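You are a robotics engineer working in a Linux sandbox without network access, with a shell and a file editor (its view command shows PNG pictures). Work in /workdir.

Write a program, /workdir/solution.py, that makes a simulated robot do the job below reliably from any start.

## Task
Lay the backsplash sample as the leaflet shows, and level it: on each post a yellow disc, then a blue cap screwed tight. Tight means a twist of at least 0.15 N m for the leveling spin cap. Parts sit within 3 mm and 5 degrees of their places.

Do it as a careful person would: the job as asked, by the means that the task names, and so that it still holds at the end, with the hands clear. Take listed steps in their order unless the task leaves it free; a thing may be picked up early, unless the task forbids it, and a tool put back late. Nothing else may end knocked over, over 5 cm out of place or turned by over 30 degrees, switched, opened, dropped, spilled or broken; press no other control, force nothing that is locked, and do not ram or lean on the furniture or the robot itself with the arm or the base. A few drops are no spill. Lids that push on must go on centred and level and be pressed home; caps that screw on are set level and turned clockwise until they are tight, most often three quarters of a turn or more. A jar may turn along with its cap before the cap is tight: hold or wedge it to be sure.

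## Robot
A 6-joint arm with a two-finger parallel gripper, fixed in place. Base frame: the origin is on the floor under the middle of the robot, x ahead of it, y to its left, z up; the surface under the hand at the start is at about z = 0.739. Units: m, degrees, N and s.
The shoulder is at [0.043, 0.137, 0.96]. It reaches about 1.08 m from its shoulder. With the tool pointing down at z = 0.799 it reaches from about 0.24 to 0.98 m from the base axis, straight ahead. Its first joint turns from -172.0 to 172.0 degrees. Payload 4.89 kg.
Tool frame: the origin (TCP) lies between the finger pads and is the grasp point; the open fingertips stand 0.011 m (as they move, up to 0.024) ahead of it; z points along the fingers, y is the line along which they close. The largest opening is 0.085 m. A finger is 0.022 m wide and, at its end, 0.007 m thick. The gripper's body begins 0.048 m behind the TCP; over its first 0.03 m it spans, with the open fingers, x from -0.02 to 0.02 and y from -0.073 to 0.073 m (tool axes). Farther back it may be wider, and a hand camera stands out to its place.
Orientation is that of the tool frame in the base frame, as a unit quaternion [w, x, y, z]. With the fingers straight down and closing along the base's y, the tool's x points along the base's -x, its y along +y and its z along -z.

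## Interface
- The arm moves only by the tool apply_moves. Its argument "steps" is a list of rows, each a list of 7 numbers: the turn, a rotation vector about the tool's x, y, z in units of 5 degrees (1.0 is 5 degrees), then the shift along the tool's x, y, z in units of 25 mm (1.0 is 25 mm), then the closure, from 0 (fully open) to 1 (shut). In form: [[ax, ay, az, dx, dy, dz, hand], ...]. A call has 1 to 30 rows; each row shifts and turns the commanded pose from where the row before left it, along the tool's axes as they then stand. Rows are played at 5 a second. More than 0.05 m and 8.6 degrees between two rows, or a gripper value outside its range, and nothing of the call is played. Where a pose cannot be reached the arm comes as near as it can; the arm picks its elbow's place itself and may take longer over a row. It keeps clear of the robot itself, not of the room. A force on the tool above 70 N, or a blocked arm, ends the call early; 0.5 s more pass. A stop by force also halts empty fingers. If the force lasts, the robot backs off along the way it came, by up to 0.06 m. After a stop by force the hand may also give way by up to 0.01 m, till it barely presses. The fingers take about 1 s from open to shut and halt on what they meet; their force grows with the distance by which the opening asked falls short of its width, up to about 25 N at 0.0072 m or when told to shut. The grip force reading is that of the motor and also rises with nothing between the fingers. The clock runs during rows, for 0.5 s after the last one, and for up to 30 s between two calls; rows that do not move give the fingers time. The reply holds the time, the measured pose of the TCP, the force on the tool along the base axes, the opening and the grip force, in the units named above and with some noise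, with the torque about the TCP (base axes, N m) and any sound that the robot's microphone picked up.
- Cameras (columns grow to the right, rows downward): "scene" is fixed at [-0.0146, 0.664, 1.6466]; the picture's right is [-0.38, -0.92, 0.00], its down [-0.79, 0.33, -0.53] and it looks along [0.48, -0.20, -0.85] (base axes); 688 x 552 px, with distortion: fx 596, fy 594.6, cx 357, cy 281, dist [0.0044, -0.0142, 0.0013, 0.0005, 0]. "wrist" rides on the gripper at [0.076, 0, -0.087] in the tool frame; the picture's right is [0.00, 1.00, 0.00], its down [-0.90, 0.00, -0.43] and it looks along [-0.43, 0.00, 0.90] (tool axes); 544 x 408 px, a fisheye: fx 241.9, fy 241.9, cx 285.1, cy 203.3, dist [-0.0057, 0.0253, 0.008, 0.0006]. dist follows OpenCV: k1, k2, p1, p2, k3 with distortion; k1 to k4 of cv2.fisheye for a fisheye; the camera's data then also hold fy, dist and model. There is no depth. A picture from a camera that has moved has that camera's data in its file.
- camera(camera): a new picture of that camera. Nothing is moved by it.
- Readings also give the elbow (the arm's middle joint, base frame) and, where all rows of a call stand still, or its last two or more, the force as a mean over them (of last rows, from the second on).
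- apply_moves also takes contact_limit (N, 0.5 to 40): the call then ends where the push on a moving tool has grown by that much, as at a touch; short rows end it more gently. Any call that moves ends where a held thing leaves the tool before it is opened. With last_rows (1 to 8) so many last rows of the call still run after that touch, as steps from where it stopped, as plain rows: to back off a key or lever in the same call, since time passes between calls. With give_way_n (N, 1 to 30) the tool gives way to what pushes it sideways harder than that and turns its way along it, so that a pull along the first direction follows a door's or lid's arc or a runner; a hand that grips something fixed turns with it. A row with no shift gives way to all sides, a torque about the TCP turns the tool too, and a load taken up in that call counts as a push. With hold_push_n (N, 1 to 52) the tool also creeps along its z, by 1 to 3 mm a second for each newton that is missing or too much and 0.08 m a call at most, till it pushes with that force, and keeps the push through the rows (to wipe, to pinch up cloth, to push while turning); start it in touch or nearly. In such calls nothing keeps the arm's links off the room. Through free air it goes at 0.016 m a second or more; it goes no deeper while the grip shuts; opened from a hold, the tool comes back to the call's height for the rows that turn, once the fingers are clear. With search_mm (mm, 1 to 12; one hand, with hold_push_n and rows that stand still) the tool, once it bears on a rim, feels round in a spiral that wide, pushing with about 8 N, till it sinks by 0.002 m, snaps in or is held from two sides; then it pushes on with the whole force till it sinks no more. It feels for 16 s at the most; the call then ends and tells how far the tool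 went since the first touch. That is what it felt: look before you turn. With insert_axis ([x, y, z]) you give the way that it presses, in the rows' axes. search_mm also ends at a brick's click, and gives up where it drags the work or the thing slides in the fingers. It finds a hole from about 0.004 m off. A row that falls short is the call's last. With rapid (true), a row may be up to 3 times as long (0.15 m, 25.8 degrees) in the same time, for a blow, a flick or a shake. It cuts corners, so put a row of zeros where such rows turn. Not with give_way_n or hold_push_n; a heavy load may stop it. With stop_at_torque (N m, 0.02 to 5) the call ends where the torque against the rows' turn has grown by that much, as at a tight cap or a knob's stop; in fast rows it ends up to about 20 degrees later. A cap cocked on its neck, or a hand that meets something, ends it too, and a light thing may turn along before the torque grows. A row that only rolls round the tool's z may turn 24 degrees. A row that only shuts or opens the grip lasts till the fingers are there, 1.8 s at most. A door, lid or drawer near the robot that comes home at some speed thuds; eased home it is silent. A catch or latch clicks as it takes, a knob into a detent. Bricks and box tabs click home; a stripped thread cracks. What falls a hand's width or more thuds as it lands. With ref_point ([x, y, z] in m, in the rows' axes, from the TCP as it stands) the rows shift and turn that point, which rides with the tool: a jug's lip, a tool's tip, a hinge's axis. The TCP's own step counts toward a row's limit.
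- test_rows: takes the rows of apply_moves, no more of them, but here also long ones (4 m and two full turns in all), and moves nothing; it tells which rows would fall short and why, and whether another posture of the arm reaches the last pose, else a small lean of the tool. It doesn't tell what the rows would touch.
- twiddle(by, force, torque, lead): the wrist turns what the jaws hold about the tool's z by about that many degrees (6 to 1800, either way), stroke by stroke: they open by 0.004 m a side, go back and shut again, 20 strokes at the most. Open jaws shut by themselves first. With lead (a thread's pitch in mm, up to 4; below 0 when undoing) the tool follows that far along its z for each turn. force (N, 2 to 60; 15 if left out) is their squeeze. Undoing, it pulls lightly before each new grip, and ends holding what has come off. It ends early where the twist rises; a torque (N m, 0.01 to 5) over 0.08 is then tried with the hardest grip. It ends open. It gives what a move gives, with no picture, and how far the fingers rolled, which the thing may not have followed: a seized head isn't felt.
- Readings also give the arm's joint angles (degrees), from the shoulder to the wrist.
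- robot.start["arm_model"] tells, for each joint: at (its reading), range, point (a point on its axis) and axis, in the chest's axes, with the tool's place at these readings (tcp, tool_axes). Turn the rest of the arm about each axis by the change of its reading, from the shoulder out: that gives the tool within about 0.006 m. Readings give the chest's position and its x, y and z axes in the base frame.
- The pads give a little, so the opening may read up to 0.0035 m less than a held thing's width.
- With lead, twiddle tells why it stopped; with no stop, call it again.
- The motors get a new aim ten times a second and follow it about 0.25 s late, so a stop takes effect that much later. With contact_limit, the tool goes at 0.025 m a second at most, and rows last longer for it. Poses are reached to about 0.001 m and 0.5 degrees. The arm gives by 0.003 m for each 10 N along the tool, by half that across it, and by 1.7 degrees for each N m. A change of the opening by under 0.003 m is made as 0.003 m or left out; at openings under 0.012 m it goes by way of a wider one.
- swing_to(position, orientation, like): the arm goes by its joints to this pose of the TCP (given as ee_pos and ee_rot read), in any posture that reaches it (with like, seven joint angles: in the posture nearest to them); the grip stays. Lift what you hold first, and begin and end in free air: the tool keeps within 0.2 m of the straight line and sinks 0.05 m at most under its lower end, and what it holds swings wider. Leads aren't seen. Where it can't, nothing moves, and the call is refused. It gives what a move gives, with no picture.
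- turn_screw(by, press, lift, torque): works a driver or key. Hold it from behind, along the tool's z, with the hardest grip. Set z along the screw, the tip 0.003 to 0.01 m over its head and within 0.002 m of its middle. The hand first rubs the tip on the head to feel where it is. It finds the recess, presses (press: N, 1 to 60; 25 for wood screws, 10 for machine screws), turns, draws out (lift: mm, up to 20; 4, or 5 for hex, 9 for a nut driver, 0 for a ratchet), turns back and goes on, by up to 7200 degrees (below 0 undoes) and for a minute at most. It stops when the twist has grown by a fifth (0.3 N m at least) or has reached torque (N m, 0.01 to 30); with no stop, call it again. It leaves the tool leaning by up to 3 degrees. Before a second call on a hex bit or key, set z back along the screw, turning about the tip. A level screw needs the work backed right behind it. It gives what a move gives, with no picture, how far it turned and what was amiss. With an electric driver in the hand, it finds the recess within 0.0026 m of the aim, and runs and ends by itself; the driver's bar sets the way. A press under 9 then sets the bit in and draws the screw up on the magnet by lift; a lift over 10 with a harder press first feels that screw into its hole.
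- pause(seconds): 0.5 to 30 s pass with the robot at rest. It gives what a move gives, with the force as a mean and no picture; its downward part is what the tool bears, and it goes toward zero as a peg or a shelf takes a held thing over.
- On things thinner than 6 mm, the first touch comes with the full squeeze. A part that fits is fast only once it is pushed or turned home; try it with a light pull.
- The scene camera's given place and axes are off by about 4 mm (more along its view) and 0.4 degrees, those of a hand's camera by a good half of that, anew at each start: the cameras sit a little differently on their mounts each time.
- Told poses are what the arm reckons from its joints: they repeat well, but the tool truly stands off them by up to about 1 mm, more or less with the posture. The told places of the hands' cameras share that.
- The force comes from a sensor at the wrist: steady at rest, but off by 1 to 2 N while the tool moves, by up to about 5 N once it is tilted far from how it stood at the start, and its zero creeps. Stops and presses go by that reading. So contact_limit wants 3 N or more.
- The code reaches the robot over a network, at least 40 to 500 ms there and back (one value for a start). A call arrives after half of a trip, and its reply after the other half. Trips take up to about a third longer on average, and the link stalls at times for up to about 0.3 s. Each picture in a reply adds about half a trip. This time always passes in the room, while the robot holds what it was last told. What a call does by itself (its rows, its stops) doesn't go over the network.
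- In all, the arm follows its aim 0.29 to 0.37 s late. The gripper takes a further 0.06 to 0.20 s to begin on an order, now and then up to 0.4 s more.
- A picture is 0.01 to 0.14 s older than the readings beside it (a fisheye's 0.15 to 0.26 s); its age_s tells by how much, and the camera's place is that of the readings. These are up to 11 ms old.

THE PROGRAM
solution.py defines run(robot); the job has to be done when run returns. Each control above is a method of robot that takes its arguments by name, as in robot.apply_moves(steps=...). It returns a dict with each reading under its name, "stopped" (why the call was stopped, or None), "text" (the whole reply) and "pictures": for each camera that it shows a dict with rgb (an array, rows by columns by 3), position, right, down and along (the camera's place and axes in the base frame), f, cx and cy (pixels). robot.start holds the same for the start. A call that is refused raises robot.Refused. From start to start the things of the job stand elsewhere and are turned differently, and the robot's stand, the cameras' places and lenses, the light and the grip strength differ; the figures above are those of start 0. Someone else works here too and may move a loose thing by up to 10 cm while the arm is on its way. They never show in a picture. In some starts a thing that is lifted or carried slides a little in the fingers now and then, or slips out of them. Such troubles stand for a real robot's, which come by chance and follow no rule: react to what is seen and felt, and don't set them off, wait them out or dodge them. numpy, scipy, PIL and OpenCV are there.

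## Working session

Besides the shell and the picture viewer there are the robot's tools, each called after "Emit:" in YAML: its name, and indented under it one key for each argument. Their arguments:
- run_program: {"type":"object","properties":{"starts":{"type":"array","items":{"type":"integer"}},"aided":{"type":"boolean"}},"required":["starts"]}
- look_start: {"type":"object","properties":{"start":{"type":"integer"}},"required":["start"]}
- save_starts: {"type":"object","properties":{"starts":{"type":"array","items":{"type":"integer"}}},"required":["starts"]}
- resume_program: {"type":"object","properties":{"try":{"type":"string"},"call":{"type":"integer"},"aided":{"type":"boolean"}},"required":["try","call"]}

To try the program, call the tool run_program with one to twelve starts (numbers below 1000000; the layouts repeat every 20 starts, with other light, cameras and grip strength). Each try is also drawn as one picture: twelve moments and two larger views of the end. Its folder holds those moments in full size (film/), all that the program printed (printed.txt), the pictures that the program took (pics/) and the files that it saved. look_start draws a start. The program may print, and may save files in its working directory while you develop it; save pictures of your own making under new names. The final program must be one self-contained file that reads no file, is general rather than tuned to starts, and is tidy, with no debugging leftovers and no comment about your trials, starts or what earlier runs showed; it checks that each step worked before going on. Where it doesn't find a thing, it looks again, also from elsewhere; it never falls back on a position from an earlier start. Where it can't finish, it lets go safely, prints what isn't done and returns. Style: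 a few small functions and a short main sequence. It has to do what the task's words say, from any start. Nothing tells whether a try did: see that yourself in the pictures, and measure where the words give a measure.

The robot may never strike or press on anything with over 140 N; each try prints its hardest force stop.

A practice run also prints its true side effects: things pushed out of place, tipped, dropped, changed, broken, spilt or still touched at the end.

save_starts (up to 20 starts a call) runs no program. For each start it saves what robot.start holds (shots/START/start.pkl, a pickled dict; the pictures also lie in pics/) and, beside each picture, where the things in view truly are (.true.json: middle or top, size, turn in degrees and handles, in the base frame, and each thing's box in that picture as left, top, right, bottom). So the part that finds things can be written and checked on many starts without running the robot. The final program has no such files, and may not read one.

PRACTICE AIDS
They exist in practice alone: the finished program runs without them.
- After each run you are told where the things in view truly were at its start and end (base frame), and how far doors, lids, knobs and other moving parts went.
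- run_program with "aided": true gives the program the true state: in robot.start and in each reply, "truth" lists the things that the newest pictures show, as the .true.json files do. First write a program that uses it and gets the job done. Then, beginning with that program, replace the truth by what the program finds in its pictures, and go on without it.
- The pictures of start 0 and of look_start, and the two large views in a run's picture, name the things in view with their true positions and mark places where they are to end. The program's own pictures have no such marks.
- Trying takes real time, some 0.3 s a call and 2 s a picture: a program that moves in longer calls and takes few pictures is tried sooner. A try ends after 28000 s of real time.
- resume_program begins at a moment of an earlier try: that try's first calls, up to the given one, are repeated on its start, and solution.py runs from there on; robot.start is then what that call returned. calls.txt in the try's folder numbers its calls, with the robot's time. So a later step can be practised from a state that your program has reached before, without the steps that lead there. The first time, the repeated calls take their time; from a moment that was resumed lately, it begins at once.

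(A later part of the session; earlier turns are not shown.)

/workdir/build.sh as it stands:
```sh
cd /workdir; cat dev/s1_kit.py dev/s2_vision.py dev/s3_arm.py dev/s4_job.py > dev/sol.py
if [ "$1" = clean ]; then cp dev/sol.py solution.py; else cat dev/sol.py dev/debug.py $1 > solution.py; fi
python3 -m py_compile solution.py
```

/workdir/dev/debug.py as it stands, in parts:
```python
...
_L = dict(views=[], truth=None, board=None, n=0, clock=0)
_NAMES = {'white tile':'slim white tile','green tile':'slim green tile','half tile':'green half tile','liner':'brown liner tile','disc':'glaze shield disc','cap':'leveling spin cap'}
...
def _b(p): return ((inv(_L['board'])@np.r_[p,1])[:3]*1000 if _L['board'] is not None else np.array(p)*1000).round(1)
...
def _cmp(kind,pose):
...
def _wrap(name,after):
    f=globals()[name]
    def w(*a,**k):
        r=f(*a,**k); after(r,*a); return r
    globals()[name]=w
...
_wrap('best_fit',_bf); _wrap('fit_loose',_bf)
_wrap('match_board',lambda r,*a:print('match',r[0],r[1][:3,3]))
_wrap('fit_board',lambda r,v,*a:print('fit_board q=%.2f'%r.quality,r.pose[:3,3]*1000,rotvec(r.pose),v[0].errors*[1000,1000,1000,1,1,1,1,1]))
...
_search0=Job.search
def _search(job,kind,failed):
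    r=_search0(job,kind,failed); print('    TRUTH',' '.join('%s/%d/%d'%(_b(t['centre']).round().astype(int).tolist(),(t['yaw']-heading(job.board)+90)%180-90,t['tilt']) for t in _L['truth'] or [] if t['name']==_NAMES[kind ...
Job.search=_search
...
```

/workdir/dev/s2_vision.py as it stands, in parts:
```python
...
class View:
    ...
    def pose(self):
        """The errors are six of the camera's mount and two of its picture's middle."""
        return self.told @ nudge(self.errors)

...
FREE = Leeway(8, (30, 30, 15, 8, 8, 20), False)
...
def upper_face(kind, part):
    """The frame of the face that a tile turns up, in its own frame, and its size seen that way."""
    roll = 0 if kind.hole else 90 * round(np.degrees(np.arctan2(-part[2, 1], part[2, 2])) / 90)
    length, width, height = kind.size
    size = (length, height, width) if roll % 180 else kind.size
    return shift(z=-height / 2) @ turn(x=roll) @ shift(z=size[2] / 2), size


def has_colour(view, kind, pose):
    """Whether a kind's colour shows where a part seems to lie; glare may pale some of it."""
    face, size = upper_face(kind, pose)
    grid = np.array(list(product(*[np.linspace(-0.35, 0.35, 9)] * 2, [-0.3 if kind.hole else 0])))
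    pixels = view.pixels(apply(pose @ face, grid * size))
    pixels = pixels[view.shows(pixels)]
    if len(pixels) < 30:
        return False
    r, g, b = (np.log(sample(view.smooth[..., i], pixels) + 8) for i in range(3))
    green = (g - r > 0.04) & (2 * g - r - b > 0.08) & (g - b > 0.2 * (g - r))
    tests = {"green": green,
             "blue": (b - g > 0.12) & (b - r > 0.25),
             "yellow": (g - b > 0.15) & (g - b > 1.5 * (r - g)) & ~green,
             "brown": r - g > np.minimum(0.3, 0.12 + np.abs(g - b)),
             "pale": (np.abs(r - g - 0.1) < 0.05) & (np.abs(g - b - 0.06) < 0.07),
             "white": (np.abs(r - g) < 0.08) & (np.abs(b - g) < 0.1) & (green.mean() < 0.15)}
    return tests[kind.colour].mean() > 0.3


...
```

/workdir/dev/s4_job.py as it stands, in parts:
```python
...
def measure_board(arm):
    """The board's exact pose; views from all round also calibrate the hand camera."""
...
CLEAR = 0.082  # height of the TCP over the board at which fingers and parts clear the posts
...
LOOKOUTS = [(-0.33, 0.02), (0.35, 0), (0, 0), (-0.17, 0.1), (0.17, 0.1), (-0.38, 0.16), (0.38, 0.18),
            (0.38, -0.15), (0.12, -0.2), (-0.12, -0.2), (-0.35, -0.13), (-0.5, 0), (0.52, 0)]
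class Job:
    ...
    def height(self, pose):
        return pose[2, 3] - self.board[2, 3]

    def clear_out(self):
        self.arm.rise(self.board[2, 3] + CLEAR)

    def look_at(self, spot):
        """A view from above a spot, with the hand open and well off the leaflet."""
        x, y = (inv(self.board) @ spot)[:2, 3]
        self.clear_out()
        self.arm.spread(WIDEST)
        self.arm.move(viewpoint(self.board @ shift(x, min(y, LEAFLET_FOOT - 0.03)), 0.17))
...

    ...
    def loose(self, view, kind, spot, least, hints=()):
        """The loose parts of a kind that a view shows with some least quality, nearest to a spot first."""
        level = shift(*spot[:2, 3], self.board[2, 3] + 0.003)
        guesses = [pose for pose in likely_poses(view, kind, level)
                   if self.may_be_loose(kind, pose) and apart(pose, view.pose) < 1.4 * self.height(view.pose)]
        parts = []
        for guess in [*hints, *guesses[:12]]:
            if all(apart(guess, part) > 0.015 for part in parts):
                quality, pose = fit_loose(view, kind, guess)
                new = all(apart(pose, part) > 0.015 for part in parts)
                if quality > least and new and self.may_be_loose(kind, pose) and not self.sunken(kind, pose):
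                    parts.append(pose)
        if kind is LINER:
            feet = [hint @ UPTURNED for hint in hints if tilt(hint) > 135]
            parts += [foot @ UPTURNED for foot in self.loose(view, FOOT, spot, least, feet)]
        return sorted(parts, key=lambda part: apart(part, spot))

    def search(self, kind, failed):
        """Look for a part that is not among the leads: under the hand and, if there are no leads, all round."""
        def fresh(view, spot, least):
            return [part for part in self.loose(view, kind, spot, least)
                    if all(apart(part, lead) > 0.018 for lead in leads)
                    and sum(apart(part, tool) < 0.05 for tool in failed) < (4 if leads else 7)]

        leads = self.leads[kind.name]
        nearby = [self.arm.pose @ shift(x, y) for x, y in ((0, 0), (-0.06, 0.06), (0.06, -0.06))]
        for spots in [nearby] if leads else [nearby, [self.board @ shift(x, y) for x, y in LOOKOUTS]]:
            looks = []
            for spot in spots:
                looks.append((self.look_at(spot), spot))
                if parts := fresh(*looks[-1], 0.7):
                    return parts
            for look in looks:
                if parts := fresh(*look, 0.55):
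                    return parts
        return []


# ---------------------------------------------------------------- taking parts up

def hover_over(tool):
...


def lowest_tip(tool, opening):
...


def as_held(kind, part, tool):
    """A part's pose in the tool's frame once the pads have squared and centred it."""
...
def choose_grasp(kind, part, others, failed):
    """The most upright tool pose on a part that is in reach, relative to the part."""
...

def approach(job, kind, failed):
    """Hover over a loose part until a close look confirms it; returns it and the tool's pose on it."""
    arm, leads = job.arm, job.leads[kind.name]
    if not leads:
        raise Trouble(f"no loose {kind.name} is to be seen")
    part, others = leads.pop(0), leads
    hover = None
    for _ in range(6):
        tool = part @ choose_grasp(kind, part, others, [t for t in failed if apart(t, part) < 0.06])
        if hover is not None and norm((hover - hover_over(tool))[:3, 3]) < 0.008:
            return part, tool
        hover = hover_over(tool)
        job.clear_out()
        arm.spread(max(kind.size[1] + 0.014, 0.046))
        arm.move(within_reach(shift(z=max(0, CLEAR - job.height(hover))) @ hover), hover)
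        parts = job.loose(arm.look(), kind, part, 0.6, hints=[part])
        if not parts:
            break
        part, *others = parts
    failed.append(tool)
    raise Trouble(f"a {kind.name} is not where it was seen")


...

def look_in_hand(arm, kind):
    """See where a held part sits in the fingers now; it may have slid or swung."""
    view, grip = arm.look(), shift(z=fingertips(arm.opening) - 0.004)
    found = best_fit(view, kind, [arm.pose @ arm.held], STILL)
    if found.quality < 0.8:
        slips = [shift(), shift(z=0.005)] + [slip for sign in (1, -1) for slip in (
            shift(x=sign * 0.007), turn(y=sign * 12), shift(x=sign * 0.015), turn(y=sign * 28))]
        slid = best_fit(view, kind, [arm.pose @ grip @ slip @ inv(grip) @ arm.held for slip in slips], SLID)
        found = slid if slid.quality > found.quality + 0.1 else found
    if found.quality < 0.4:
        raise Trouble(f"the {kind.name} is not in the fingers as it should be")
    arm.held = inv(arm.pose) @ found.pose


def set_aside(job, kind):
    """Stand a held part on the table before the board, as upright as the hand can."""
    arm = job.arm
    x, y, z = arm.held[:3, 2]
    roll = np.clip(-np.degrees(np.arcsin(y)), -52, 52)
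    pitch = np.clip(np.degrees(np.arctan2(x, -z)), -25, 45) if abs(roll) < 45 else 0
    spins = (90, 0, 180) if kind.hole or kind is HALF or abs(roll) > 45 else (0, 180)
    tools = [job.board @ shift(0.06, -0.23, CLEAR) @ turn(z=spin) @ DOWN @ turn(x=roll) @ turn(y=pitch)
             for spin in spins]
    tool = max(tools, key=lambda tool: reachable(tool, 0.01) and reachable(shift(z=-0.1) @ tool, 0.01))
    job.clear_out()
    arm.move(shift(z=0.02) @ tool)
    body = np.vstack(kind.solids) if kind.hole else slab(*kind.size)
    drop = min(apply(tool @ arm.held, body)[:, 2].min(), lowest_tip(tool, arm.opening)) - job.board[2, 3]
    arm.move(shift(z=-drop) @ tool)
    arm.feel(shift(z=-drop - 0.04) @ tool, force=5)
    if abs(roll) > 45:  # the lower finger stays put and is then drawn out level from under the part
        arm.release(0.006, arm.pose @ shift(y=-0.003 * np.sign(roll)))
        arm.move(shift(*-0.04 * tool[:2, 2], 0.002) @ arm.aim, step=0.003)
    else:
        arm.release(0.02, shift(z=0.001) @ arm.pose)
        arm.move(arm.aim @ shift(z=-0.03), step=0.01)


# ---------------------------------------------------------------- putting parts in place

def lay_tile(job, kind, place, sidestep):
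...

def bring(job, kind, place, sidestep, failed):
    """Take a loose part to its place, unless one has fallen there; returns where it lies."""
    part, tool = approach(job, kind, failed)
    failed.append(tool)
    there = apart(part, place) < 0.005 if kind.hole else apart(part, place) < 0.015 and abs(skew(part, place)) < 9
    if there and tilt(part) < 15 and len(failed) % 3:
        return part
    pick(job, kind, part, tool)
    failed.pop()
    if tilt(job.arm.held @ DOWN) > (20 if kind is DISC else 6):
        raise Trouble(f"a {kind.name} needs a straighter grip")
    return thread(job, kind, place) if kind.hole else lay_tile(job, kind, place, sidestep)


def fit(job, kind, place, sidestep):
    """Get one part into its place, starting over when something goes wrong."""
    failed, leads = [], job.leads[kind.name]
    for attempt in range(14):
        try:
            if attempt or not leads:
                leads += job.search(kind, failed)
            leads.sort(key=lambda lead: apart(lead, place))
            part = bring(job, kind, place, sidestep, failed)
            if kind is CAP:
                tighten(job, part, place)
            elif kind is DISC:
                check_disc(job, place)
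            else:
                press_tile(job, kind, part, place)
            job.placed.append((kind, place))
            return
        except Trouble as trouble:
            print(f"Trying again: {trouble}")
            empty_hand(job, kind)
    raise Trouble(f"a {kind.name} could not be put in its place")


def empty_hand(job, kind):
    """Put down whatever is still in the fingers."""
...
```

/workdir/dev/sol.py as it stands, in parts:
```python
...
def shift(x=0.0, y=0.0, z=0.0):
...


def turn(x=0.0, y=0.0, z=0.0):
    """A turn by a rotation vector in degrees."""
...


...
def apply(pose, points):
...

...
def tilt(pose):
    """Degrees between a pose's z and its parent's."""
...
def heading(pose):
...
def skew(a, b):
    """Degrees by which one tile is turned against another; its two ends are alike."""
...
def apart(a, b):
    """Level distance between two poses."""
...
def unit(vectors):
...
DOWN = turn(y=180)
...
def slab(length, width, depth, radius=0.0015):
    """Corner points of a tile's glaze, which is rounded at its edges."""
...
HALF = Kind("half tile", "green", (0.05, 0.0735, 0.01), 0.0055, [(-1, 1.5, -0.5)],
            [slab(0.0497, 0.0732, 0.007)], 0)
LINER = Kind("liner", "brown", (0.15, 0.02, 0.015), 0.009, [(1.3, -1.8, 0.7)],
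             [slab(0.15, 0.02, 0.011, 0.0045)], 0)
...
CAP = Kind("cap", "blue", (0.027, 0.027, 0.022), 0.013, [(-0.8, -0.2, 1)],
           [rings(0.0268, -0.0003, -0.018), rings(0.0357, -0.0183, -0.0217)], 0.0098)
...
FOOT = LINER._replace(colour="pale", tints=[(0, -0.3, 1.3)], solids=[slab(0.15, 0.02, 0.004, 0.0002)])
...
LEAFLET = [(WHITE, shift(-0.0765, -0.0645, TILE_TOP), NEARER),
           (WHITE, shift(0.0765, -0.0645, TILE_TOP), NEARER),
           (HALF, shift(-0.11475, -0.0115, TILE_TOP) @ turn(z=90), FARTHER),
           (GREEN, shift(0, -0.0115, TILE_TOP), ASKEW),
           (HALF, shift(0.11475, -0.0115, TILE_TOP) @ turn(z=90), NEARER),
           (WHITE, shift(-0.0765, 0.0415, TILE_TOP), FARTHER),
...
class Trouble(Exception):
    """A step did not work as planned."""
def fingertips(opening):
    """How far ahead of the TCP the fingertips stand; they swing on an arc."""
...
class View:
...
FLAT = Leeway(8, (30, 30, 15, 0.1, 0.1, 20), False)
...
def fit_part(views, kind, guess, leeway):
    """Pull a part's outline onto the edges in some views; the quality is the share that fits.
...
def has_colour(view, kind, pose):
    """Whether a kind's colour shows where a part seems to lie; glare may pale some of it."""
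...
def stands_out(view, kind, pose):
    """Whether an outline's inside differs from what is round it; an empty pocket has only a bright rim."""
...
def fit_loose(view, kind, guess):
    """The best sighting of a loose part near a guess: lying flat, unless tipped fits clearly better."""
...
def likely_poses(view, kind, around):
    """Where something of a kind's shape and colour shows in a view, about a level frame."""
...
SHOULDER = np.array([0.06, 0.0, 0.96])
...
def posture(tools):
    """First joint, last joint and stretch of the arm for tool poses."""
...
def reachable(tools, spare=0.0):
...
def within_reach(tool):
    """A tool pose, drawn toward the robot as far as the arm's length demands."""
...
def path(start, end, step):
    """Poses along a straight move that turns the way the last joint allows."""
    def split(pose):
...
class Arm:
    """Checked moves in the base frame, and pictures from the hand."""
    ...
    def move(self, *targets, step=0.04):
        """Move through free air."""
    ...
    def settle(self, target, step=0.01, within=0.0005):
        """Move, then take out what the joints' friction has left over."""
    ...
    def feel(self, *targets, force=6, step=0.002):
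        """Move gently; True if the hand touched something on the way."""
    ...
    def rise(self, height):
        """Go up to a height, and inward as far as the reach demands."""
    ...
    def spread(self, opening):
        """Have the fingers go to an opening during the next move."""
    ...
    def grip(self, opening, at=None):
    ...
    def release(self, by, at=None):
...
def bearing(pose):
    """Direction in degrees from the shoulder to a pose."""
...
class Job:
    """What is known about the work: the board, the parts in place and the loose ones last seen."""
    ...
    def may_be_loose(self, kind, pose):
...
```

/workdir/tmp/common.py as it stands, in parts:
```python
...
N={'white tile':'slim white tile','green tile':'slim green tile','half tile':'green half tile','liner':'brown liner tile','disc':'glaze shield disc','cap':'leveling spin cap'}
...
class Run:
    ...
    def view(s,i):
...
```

View /workdir/tmp/a.png

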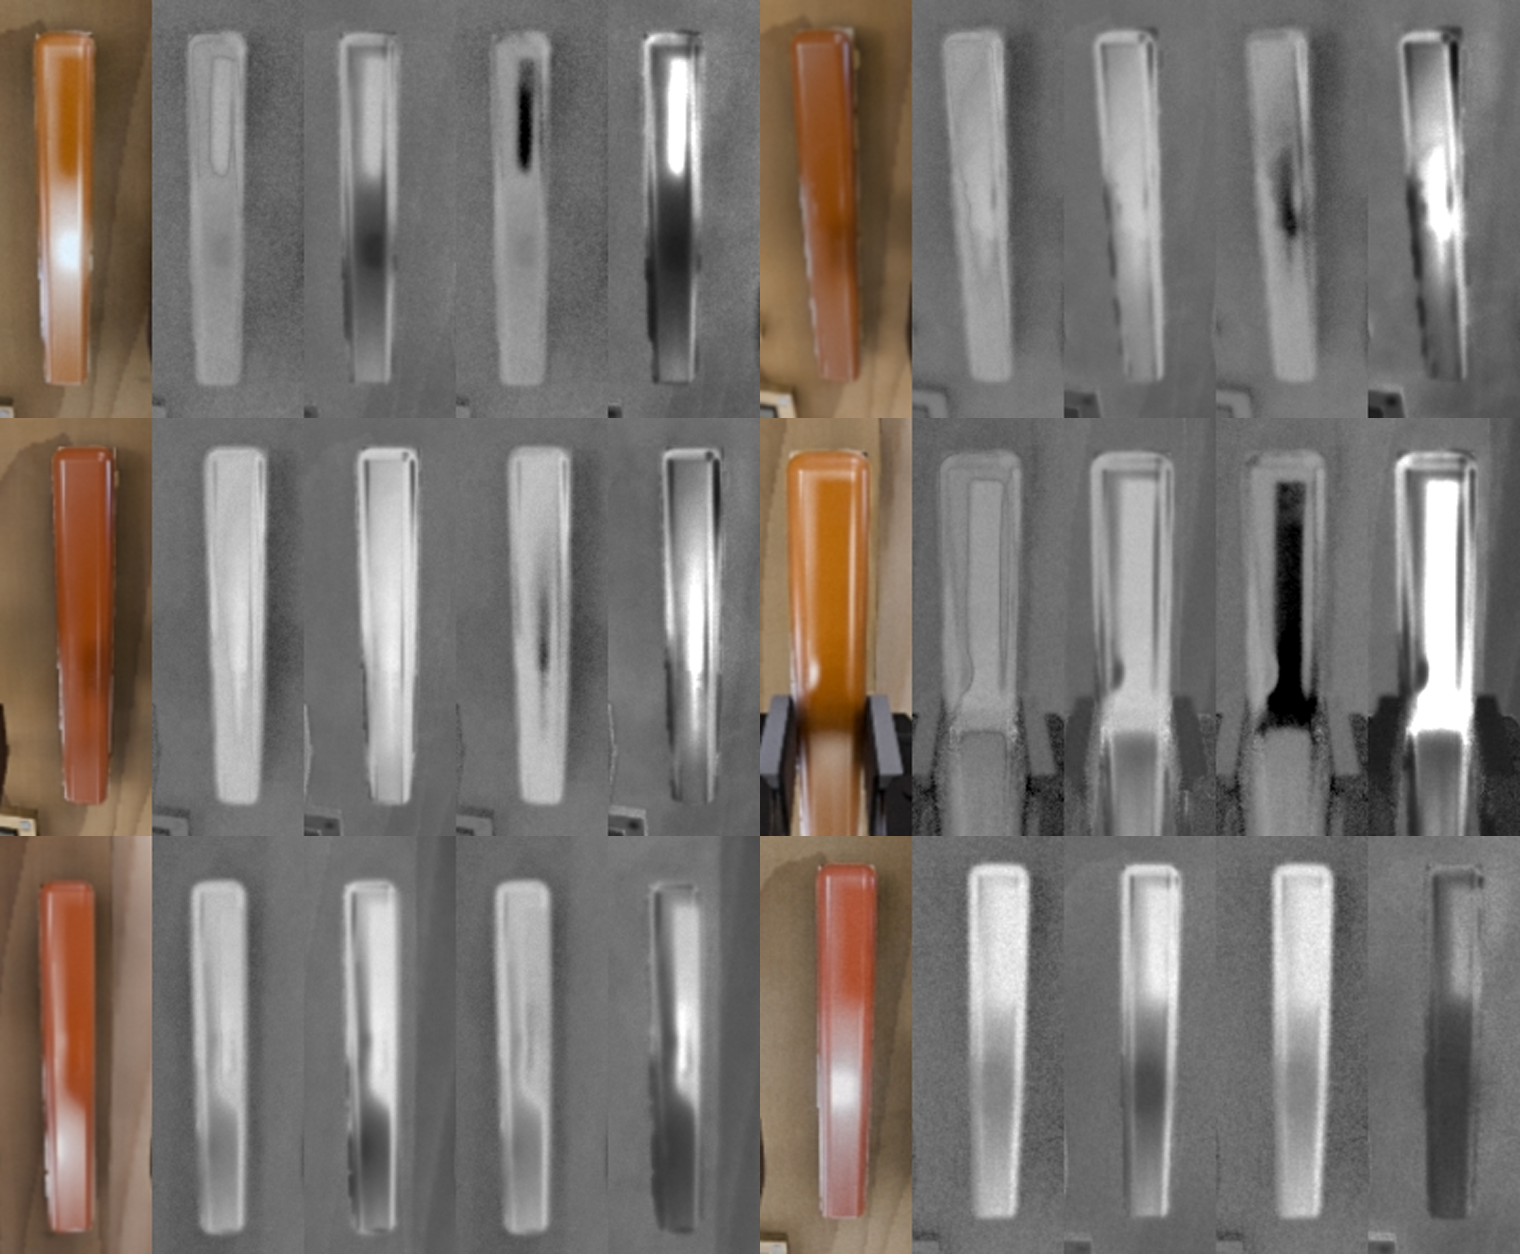

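```bash
cd /workdir && cat > tmp/t3.py <<'E'
from common import *
import sol
k=getattr(sol,sys.argv[1])
for a in sys.argv[2:]:
    n,i=a.split(':'); r=Run(n); i=int(i); v=r.view(i); b=lambda p:((inv(r.B)@p)[:3,3]*1000).round()
    print(a,[(b(shift(*t['centre'])),t['tilt']) for t in r.meta[i]['truth'] or [] if t['name']==N[k.name]])
    j=Job.__new__(Job); j.board=r.B; j.placed=[]
    for g in [g for g in likely_poses(v,k,shift(*v.tool[:2,3],r.B[2,3]+.003)) if j.may_be_loose(k,g)][:5]:
        f=fit_part([v],k,g,FLAT); l=fit_loose(v,k,g)
        print('  ',b(g),'%.0f'%skew(g,r.B),'->%.2f'%f.quality,b(f.pose),has_colour(v,k,f.pose),stands_out(v,k,f.pose),'loose %.2f'%l.quality,b(l.pose),'%.0f'%tilt(l.pose))
E
python3 tmp/t3.py LINER 14.6:56 13.11:39 14.16:50; python3 tmp/t3.py FOOT 14.24:74 14.24:75 14.24:81 14.16:82 14.16:73 14.16:72
```

```text
14.6:56 [(array([-280.,  144.,    3.]), 0), (array([-280.,  193.,    3.]), 0)]
   [-281.  194.    3.] -0 ->0.30 [-280.  198.   -5.] True True loose 0.30 [-280.  198.   -5.] 0
   [-339.  193.    3.] 3 ->0.30 [-335.  193.   11.] True False loose 0.31 [-329.  209.  -16.] 91
13.11:39 [(array([-281.,  143.,    4.]), 0), (array([-280.,  193.,    4.]), 0)]
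   [-277.  143.    3.] 1 ->0.85 [-279.  143.   11.] True True loose 0.85 [-279.  143.   11.] 0
   [-332.  196.    3.] -2 ->0.30 [-334.  194.   18.] True True loose 0.30 [-334.  194.   18.] 0
   [-280.  195.    3.] 1 ->0.30 [-279.  195.    6.] True True loose 0.30 [-279.  195.    6.] 0
14.16:50 [(array([-279.,  143.,    3.]), 0), (array([-279.,  193.,    3.]), 0)]
   [-277.  143.    3.] 1 ->0.90 [-279.  143.   11.] True True loose 0.90 [-279.  143.   11.] 0
   [-281.  194.    3.] 1 ->0.30 [-279.  195.    3.] True True loose 0.30 [-279.  195.    3.] 0
   [-332.  193.    3.] 1 ->0.30 [-324.  195.    4.] True True loose 0.30 [-324.  195.    4.] 0
   [-306.  194.    3.] 1 ->0.30 [-308.  195.    4.] True True loose 0.30 [-308.  195.    4.] 0
14.24:74 [(array([   2., -241.,  -16.]), 180), (array([-77.,  79.,   8.]), 0)]
   [   4. -244.    3.] 88 ->0.97 [   1. -242.   -9.] True True loose 0.97 [   1. -242.   -9.] 0
   [   4. -223.    3.] 88 ->0.30 [   1. -222.  -12.] True True loose 0.55 [   8. -227.   32.] 34
   [   2. -264.    3.] 88 ->0.31 [  -0. -270.  -11.] True True loose 0.44 [  -1. -271.  -14.] 2
   [ 317. -150.    3.] -5 ->0.36 [ 297. -148.   14.] True True loose 0.36 [ 297. -148.   14.] 0
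   [ 137. -338.    3.] -11 ->0.32 [ 140. -339.   -0.] True True loose 0.42 [ 136. -343.  -22.] 0
14.24:75 [(array([   2., -241.,  -16.]), 180), (array([-77.,  79.,   8.]), 0)]
   [   2. -243.    3.] 88 ->0.30 [   2. -241.   -9.] True True loose 0.30 [   2. -241.   -9.] 0
   [   2. -221.    3.] 88 ->0.30 [   2. -228.   -9.] True True loose 0.30 [   2. -228.   -9.] 0
   [ 316. -144.    3.] -5 ->0.30 [ 317. -136.    6.] True True loose 0.30 [ 317. -136.    6.] 0
   [ 289. -141.    3.] -5 ->0.30 [ 288. -136.    5.] True True loose 0.37 [ 281. -134.   -1.] 0
   [ -22. -139.    3.] 1 ->0.32 [ -26. -136.    6.] True False loose 0.00 [ -22. -139.    3.] 0
14.24:81 [(array([   2., -241.,  -16.]), 180), (array([-77.,  79.,   8.]), 0)]
   [-84. 215.   3.] 1 ->0.41 [-70. 212.  11.] False True loose 0.00 [-84. 215.   3.] 0
   [247.  30.   3.] 1 ->0.77 [246.  30.   8.] True True loose 0.77 [246.  30.   8.] 0
   [490. 106.   3.] 4 ->0.45 [480. 104.  16.] True False loose 0.45 [485. 105.   5.] 13
   [-126.  215.    3.] 1 ->0.41 [-111.  213.   10.] True True loose 0.41 [-111.  213.   10.] 0
   [425.  26.   3.] -89 ->0.34 [428.  26.   3.] True True loose 0.34 [428.  26.   3.] 0
14.16:82 [(array([-150.,  133.,   -1.]), 177), (array([-76.,  79.,   7.]), 0)]
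   [-150.  135.    3.] 4 ->0.98 [-150.  134.    7.] True True loose 0.98 [-150.  134.    7.] 0
   [-433.  -12.    3.] 82 ->0.40 [-431.  -11.   -2.] True True loose 0.40 [-431.  -11.   -2.] 0
   [-486.  160.    3.] 10 ->0.46 [-492.  160.    3.] True True loose 0.55 [-475.  158.   14.] 17
   [-431.  -29.    3.] -2 ->0.46 [-389.  -20.   36.] True True loose 0.30 [-423.  -21.   37.] 0
   [-428.   63.    3.] 88 ->0.40 [-421.   63.    9.] False True loose 0.42 [-418.   65.   13.] 20
14.16:73 [(array([-150.,  133.,   -1.]), 177), (array([-76.,  79.,   7.]), 0)]
   [-604. -187.    3.] 4 ->0.33 [-599. -185.    9.] True True loose 0.36 [-602. -186.    8.] 0
   [-423.  -97.    3.] -11 ->0.39 [-413. -100.   16.] True True loose 0.39 [-413. -100.   16.] 0
   [-581. -186.    3.] 1 ->0.32 [-578. -185.   11.] True True loose 0.37 [-575. -189.  -11.] 0
   [-430. -155.    3.] -89 ->0.31 [-431. -153.    2.] True True loose 0.31 [-431. -153.    2.] 0
   [-474.  -22.    3.] 88 ->0.47 [-470.  -25.   13.] True True loose 0.47 [-470.  -25.   13.] 0
14.16:72 [(array([-150.,  133.,   -1.]), 177), (array([-76.,  79.,   7.]), 0)]
   [-184.  137.    3.] 4 ->0.35 [-186.  148.   -3.] True True loose 0.35 [-186.  148.   -3.] 0
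   [-155.  137.    3.] 1 ->0.30 [-154.  146.   -1.] True True loose 0.30 [-154.  146.   -1.] 0
   [ -62. -203.    3.] -89 ->0.31 [ -63. -203.    4.] True True loose 0.31 [ -63. -203.    4.] 0
   [ -62. -234.    3.] 88 ->0.30 [ -63. -233.    8.] True False loose 0.30 [ -61. -232.   -9.] 17
   [   2. -151.    3.] -11 ->0.25 [   1. -151.    3.] True False loose 0.28 [  -2. -163.   38.] 0
```

```bash
cd /workdir && python3 - <<'E'
p='dev/s2_vision.py'; s=open(p).read()
s=s.replace('"brown": r - g > np.minimum(0.3, 0.12 + np.abs(g - b)),','"brown": r - g > 0.18,')
open(p,'w').write(s)
p='dev/s4_job.py'; s=open(p).read()
s=s.replace('self.loose(view, FOOT, spot, least, feet)','self.loose(view, FOOT, spot, least + 0.15, feet)')
open(p,'w').write(s)
E
sh build.sh && time K=liner python3 tmp/ev5.py 12.4 12.9 13.1 13.4 13.5 13.7 13.11 13.19 14.2 14.3 14.6 14.9 14.16 14.24
cat > tmp/t4.py <<'E'
from common import *
r=Run('14.24'); t=[t for t in r.meta[58]['truth'] if t['name']==N['liner'] and t['tilt']>80][0]; print(t)
g=LINER._replace(tints=[(1.2,-1.5,.3)])
for ids in ([55],[56],[60],[55,54],[56,57],[60,57],[61,62],[55,61],[58,59,60]):
    p=max([f for f in r.meta[ids[0]]['fits'] if norm(f[3][:3,3]-t['centre'])<.03],key=lambda f:f[2])[3]
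    for k in (g,LINER):
        f=fit_part([r.view(i) for i in ids],k,p,FREE)
        print(ids,'%.2f'%f.quality,(apply(f.pose,np.array([0,0,-.0075]))-t['centre'])*1000,'slope %.1f tilt %.0f'%(np.degrees(np.arcsin(f.pose[2,0])),tilt(f.pose)),end=' | ')
    print(np.ptp([(inv(r.B)@r.view(i).pose)[:3,3]*1000 for i in ids],axis=0).round())
E
python3 tmp/t4.py
```

```text
liner 82 mean 0.85 low 13.11:39=0.30 14.16:50=0.30 14.24:75=0.30 14.24:86=0.57 14.24:65=0.57 14.24:85=0.58 14.24:58=0.59 14.24:61=0.61 | false 27 14.24:81=0.77@245,30,-7/179 13.19:8=0.70@-631,-3,-16/172 14.24:89=0.69@600,-50,23/179
{'name': 'brown liner tile', 'centre': [0.541, 0.717, 0.776], 'size': [0.15, 0.02, 0.015], 'yaw': -60.0, 'tilt': 89, 'foot_top_z': [0.76, 0.791]}
[55] 0.83 [ 1.78 -4.28  8.75] slope 8.3 tilt 86 | [55] 0.94 [ 1.46 -3.07  5.17] slope 4.9 tilt 85 | [0. 0. 0.]
[56] 0.83 [-0.23 -2.73 12.57] slope 8.0 tilt 87 | [56] 0.91 [ 0.02 -2.09  8.08] slope 5.1 tilt 86 | [0. 0. 0.]
[60] 0.69 [-0.62  0.39  9.01] slope -6.0 tilt 91 | [60] 0.88 [-0.35  0.6  10.02] slope -3.9 tilt 89 | [0. 0. 0.]
[55, 54] 0.72 [-0.58  0.73 -1.52] slope -7.4 tilt 83 | [55, 54] 0.90 [-0.05 -0.02 -0.84] slope -4.7 tilt 84 | [55. 48. 80.]
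[56, 57] 0.74 [-0.76  0.51 -0.27] slope -6.8 tilt 82 | [56, 57] 0.89 [-0.4   0.16 -0.13] slope -4.9 tilt 83 | [71. 54. 71.]
[60, 57] 0.76 [-0.29 -0.48 -2.79] slope 3.2 tilt 85 | [60, 57] 0.84 [-0.28 -0.28 -0.95] slope 4.1 tilt 87 | [103.  75.  82.]
[61, 62] 0.64 [-0.28 -0.73 -1.54] slope 5.5 tilt 86 | [61, 62] 0.81 [-0.05 -0.64  1.08] slope 2.1 tilt 86 | [48. 10. 36.]
[55, 61] 0.71 [ 1.84 -4.29  8.92] slope 8.8 tilt 85 | [55, 61] 0.94 [ 1.17 -2.53  4.44] slope 3.7 tilt 85 | [4. 1. 7.]
[58, 59, 60] 0.59 [-0.72 -1.19  1.37] slope 1.9 tilt 93 | [58, 59, 60] 0.82 [-0.54 -0.84  0.1 ] slope 2.5 tilt 92 | [40. 14.  5.]
real	1m46.419s
user	3m16.101s
sys	0m6.522s
```

```bash
cd /workdir && python3 - <<'E'
p='dev/s4_job.py'; s=open(p).read()
a=s.index('    def search(self'); b=s.index('# ---------------------------------------------------------------- taking parts up')
s=s[:a]+'''    def search(self, kind, failed, attempt):
        """Look for a part that is not among the leads: under the hand and, if there are no leads, all round."""
        def fresh(view, spot, least):
            return [part for part in self.loose(view, kind, spot, least)
                    if all(apart(part, lead) > 0.018 for lead in leads)
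                    and sum(apart(part, tool) < 0.05 for tool in failed) < (4 if leads else 7)]

        leads, anew = self.leads[kind.name], turn(z=137 * attempt)
        hand = shift(*self.arm.pose[:3, 3])
        nearby = [hand @ anew @ shift(x) for x in (0, -0.08, 0.08)]
        all_round = [self.board @ shift(x, y) @ anew @ shift(0.03) for x, y in LOOKOUTS]
        for spots in [nearby] if leads else [nearby, all_round]:
            looks = []
            for spot in spots:
                looks.append((self.look_at(spot), spot))
                if parts := fresh(*looks[-1], 0.7):
                    return parts
            for look in looks:
                if parts := [part for part in fresh(*look, 0.55) if not leads or apart(part, self.board) < 0.17]:
                    return parts[:1]
        return []


'''+s[b:]

a=s.index('def approach('); b=s.index('def look_in_hand(')
s=s[:a]+'''def second_look(arm, view, kind, part):
    """A part's pose from one more view; a single one leaves its height and slope in doubt."""
    arm.move(shift(*-0.05 * unit(arm.aim[:2, 3] - SHOULDER[:2]), 0.02) @ arm.aim)
    views = [view, arm.look()]
    steady, free = (fit_part(views, kind, part, leeway) for leeway in (FLAT, FREE))
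    found = free if free.quality > steady.quality + 0.02 else steady
    return found.pose if found.quality > 0.55 else part


def approach(job, kind, failed, wary):
    """Hover over a loose part until a close look confirms it; returns it and the tool's pose on it."""
    arm, leads = job.arm, job.leads[kind.name]
    if not leads:
        raise Trouble(f"no loose {kind.name} is to be seen")
    part, others = leads.pop(0), leads
    hover = None
    for _ in range(6):
        tool = part @ choose_grasp(kind, part, others, [t for t in failed if apart(t, part) < 0.06])
        if hover is not None and norm((hover - hover_over(tool))[:3, 3]) < (0.015 if wary else 0.008):
            return part, tool
        hover = hover_over(tool)
        job.clear_out()
        arm.spread(max(kind.size[1] + 0.014, 0.046))
        arm.move(within_reach(shift(z=max(0, CLEAR - job.height(hover))) @ hover), hover)
        view = arm.look()
        parts = job.loose(view, kind, part, 0.6, hints=[part])
        if not parts:
            break
        part, *others = parts
        if wary := wary or tilt(part) > 1:
            part = second_look(arm, view, kind, part)
    failed.append(tool)
    raise Trouble(f"a {kind.name} is not where it was seen")


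def work_free(arm, kind, tool):
    """Shove a tile to either side with the fingertips on its top, to make room for the fingers."""
    arm.move(tool @ shift(z=-0.025), step=0.01)
    arm.grip(kind.size[1] - 0.02)
    if arm.feel(tool):
        for y, z in ((0, 0.0015), (0.012, 0), (-0.024, 0), (0.012, 0)):
            arm.feel(arm.aim @ shift(0, y, z), force=12)


def pick(job, kind, part, tool):
    """Take up a loose part, and note in the arm how it is held."""
    arm = job.arm
    _, (_, width, height) = upper_face(kind, part)
    arm.spread(width + (0.018 if kind is CAP else 0.012))
    arm.move(hover_over(tool))
    arm.settle(tool @ shift(z=-kind.bite - 0.006), within=0.0007)
    swing = shift(z=fingertips(width) - fingertips(arm.opening))
    if arm.feel(tool @ swing, step=0.004):
        planned, tool = tool, arm.pose @ inv(swing) @ shift(z=-0.0004)
        if norm((tool - planned)[:3, 3]) > kind.bite - min(height / 3, 0.005):
            if not kind.hole:
                work_free(arm, kind, planned)
            raise Trouble(f"something is in the fingers' way at a {kind.name}")
    arm.move(tool)
    arm.grip(0)
    if not -0.004 < arm.opening - width < (0.011 if kind is CAP else 0.003):
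        arm.grip(width + 0.015)
        raise Trouble(f"the fingers missed a {kind.name}")
    arm.held = as_held(kind, part, arm.pose)
    job.clear_out()
    look_in_hand(arm, kind)


'''+s[b:]

a=s.index('def set_aside('); b=s.index('# ---------------------------------------------------------------- putting parts in place')
s=s[:a]+'''def set_aside(job, kind):
    """Stand a held part on the table before the board, as upright as the hand can; a toppled liner is rolled over."""
    arm = job.arm
    face, _ = upper_face(kind, DOWN @ arm.held)
    x, _, z = (arm.held @ face)[:3, 2]
    pitch = np.clip(np.degrees(np.arctan2(x, -z)), -25, 45)
    roll = np.copysign(45, -arm.held[1, 2]) if tilt(face) > 45 else 0
    spins = (90, 0, 180) if kind.hole or kind is HALF or roll else (0, 180)
    tools = [job.board @ shift(0.06, -0.23, CLEAR) @ turn(z=spin) @ DOWN @ turn(x=roll) @ turn(y=pitch)
             for spin in spins]
    tool = max(tools, key=lambda tool: reachable(tool, 0.01) and reachable(shift(z=-0.1) @ tool, 0.01))
    job.clear_out()
    arm.move(shift(z=0.02) @ tool)
    body = np.vstack(kind.solids) if kind.hole else slab(*kind.size)
    drop = min(apply(tool @ arm.held, body)[:, 2].min(), lowest_tip(tool, arm.opening)) - job.board[2, 3]
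    arm.move(shift(z=-drop) @ tool)
    arm.feel(shift(z=-drop - 0.04) @ tool, force=5)
    if roll:  # drawn out level, the lower finger leaves the part and the upper one tips it over
        arm.release(0.0032, arm.pose @ shift(y=-0.002 * np.sign(roll)))
        arm.move(shift(*0.04 * np.sign(roll) * unit(tool[:2, 1]), 0.001) @ arm.aim, step=0.002)
    else:
        arm.release(0.02, shift(z=0.001) @ arm.pose)
        arm.move(arm.aim @ shift(z=-0.03), step=0.01)


'''+s[b:]
s=s.replace('def bring(job, kind, place, sidestep, failed):','def bring(job, kind, place, sidestep, failed, wary):').replace('approach(job, kind, failed)\n','approach(job, kind, failed, wary)\n')
s=s.replace('''    for attempt in range(14):
        try:
            if attempt or not leads:
                leads += job.search(kind, failed)
            leads.sort(key=lambda lead: apart(lead, place))
            part = bring(job, kind, place, sidestep, failed)
''','''    leads.sort(key=lambda lead: apart(lead, place))
    for attempt in range(14):
        try:
            if attempt or not leads:
                leads[:0] = sorted(job.search(kind, failed, attempt), key=lambda lead: apart(lead, place))
            part = bring(job, kind, place, sidestep, failed, wary=attempt > 0)
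''')
open(p,'w').write(s)

p='dev/debug.py'; s=open(p).read()
s=s.replace("def _search(job,kind,failed):\n    r=_search0(job,kind,failed)","def _search(job,kind,*a):\n    r=_search0(job,kind,*a)")
s=s.replace("_wrap('match_board'","_wrap('second_look',lambda r,a,v,k,p:print('    SECOND',_cmp(k,r)))\n_wrap('match_board'")
open(p,'w').write(s)
E
cat > dev/exp1.py <<'E'

# practice only: roll a liner over and over, topple caps and let the program recover
def _state(job,kind,near):
    job.look_at(near); T=[t for t in _L['truth'] if t['name']==_NAMES[kind.name] and norm(t['centre']-near[:3,3])<.15]
    if not T: print('STATE none'); return None
    t=min(T,key=lambda t:norm(t['centre']-near[:3,3])); print('STATE',kind.name,_b(t['centre']),'tilt',t['tilt']); return t['tilt']
def _take(job,kind,fresh):
    failed=[]
    for a in range(5):
        try:
            if fresh or a: job.leads[kind.name][:0]=job.search(kind,failed,a)
            part,tool=approach(job,kind,failed,True); failed.append(tool); pick(job,kind,part,tool)
        except Trouble as t: print('Trying again:',t)
        if job.arm.held is not None: return True
def _exp(robot):
    arm=Arm(robot); job=Job(arm,measure_board(arm)); spot=job.board@shift(.06,-.23)
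    for k in (LINER,CAP): job.leads[k.name].sort(key=lambda p:apart(p,spot))
    _L['kind']='liner'; print('=== PART 7 liner'); t=0
    for n in range(5):
        if not _take(job,LINER,n): break
        if n==0: arm.held=arm.held@shift(0,0,-.0075)@turn(x=90)@shift(z=.0075)
        if n==1 and 60<t<120: arm.held=arm.held@shift(z=-.015)@turn(y=180)
        empty_hand(job,LINER); t=_state(job,LINER,spot)
        if n>1 and t is not None and t<20: break
    job.leads['liner'].clear(); fit(job,LINER,job.board@LEAFLET[7][1],shift())
    for n,(rel,pitch) in enumerate(((25,60),(25,60))):
        _L['kind']='cap'; print('=== PART',20+n,'cap')
        for m in range(n+1):
            cg=globals()['choose_grasp']
            if m==0:
                if not _take(job,CAP,False): continue
                empty_hand(job,CAP)
                globals()['choose_grasp']=lambda k,p,o,f:inv(p)@shift(*p[:3,3])@turn(z=bearing(p))@shift(z=-.007)@DOWN@turn(y=-rel)@shift(z=.006-fingertips(.027))
            else:
                globals()['choose_grasp']=lambda k,p,o,f:inv(p)@shift(*(p@shift(z=-.006))[:3,3])@turn(z=np.degrees(np.arctan2(-p[1,2],-p[0,2]))+180)@DOWN@turn(y=-20)@shift(z=.004-fingertips(.027))
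            ok=_take(job,CAP,True); globals()['choose_grasp']=cg
            if not ok: continue
            with suppress(Trouble):
                tool=job.board@shift(.06,-.23,.05)@turn(z=0)@DOWN@turn(y=pitch)
                if not reachable(tool): tool=job.board@shift(.06,-.23,.05)@turn(z=180)@DOWN@turn(y=pitch)
                arm.move(shift(z=.05)@tool,tool); arm.feel(shift(z=-.07)@tool,force=5); arm.release(.025,shift(z=.002)@arm.pose); arm.move(shift(z=.05)@arm.aim,step=.005)
            _state(job,CAP,spot)
        keep=list(job.leads['cap']); job.leads['cap'].clear()
        with suppress(Trouble): fit(job,CAP,job.board@LEAFLET[13+n][1],None)
        job.leads['cap'][:]=keep
    arm.rise(arm.pose[2,3]+.1)
def tighten(*a): pass
_run0=_exp
E
sh build.sh dev/exp1.py && python3 - <<'E'
import sys; sys.path.insert(0,'/workdir/tmp')
from common import *
for n in '13.1 13.4 13.5 13.7 13.11 13.19 14.2 14.3 14.6 14.9 14.16'.split():
    B=Run(n).B; out=[]
    for spin,r,p in ((90,45,0),(90,-45,0),(90,0,45),(0,0,60),(180,0,60)):
        T=B@shift(.06,-.23,0)@turn(z=spin)@DOWN@turn(x=r)@turn(y=p); f,l,s=posture(T); a=np.array([-np.sin(np.radians(f)),np.cos(np.radians(f)),0]); o=unit(np.cross(T[:3,2],a))
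        out.append('%d/%.2f/%d'%(l,s,24+1000*(-.242*T[2,2]-.1*o[2])))
    print(n,B[:2,3],'%.0f %.0f'%(heading(B),bearing(B@shift(.06,-.23))),*out)
E
```

```text
13.1 [0.58 0.31] -50 16 -24/0.26/165 -65/0.40/259 -21/0.47/260 16/0.45/227 -113/0.28/110
13.4 [0.6  0.43] -49 29 -9/0.35/183 -53/0.44/252 -14/0.56/263 25/0.48/223 -93/0.37/139
13.5 [0.39 0.46] -40 47 6/0.25/202 -58/0.28/255 -11/0.42/264 20/0.32/225 -69/0.27/175
13.7 [0.53 0.49] -39 36 -13/0.34/178 -56/0.44/253 -16/0.55/263 23/0.48/224 -99/0.35/131
13.11 [0.49 0.49] -40 40 -6/0.32/186 -55/0.40/253 -14/0.52/263 23/0.44/224 -89/0.33/146
13.19 [0.4  0.46] -39 44 0/0.24/195 -60/0.30/256 -13/0.42/263 19/0.34/226 -76/0.26/164
14.2 [ 0.58 -0.13] -97 -30 -22/0.19/167 -69/0.33/261 -22/0.40/260 13/0.38/229 -107/0.21/119
14.3 [0.54 0.33] -51 22 -15/0.24/176 -63/0.36/258 -18/0.45/262 17/0.40/227 -98/0.27/131
14.6 [0.45 0.43] -45 40 2/0.25/197 -58/0.31/255 -12/0.44/264 21/0.35/225 -75/0.28/167
14.9 [0.54 0.49] -49 41 7/0.37/204 -45/0.38/245 -8/0.54/265 30/0.42/219 -70/0.39/173
14.16 [0.39 0.45] -40 45 4/0.24/200 -59/0.29/255 -12/0.42/264 20/0.33/226 -71/0.26/172
```

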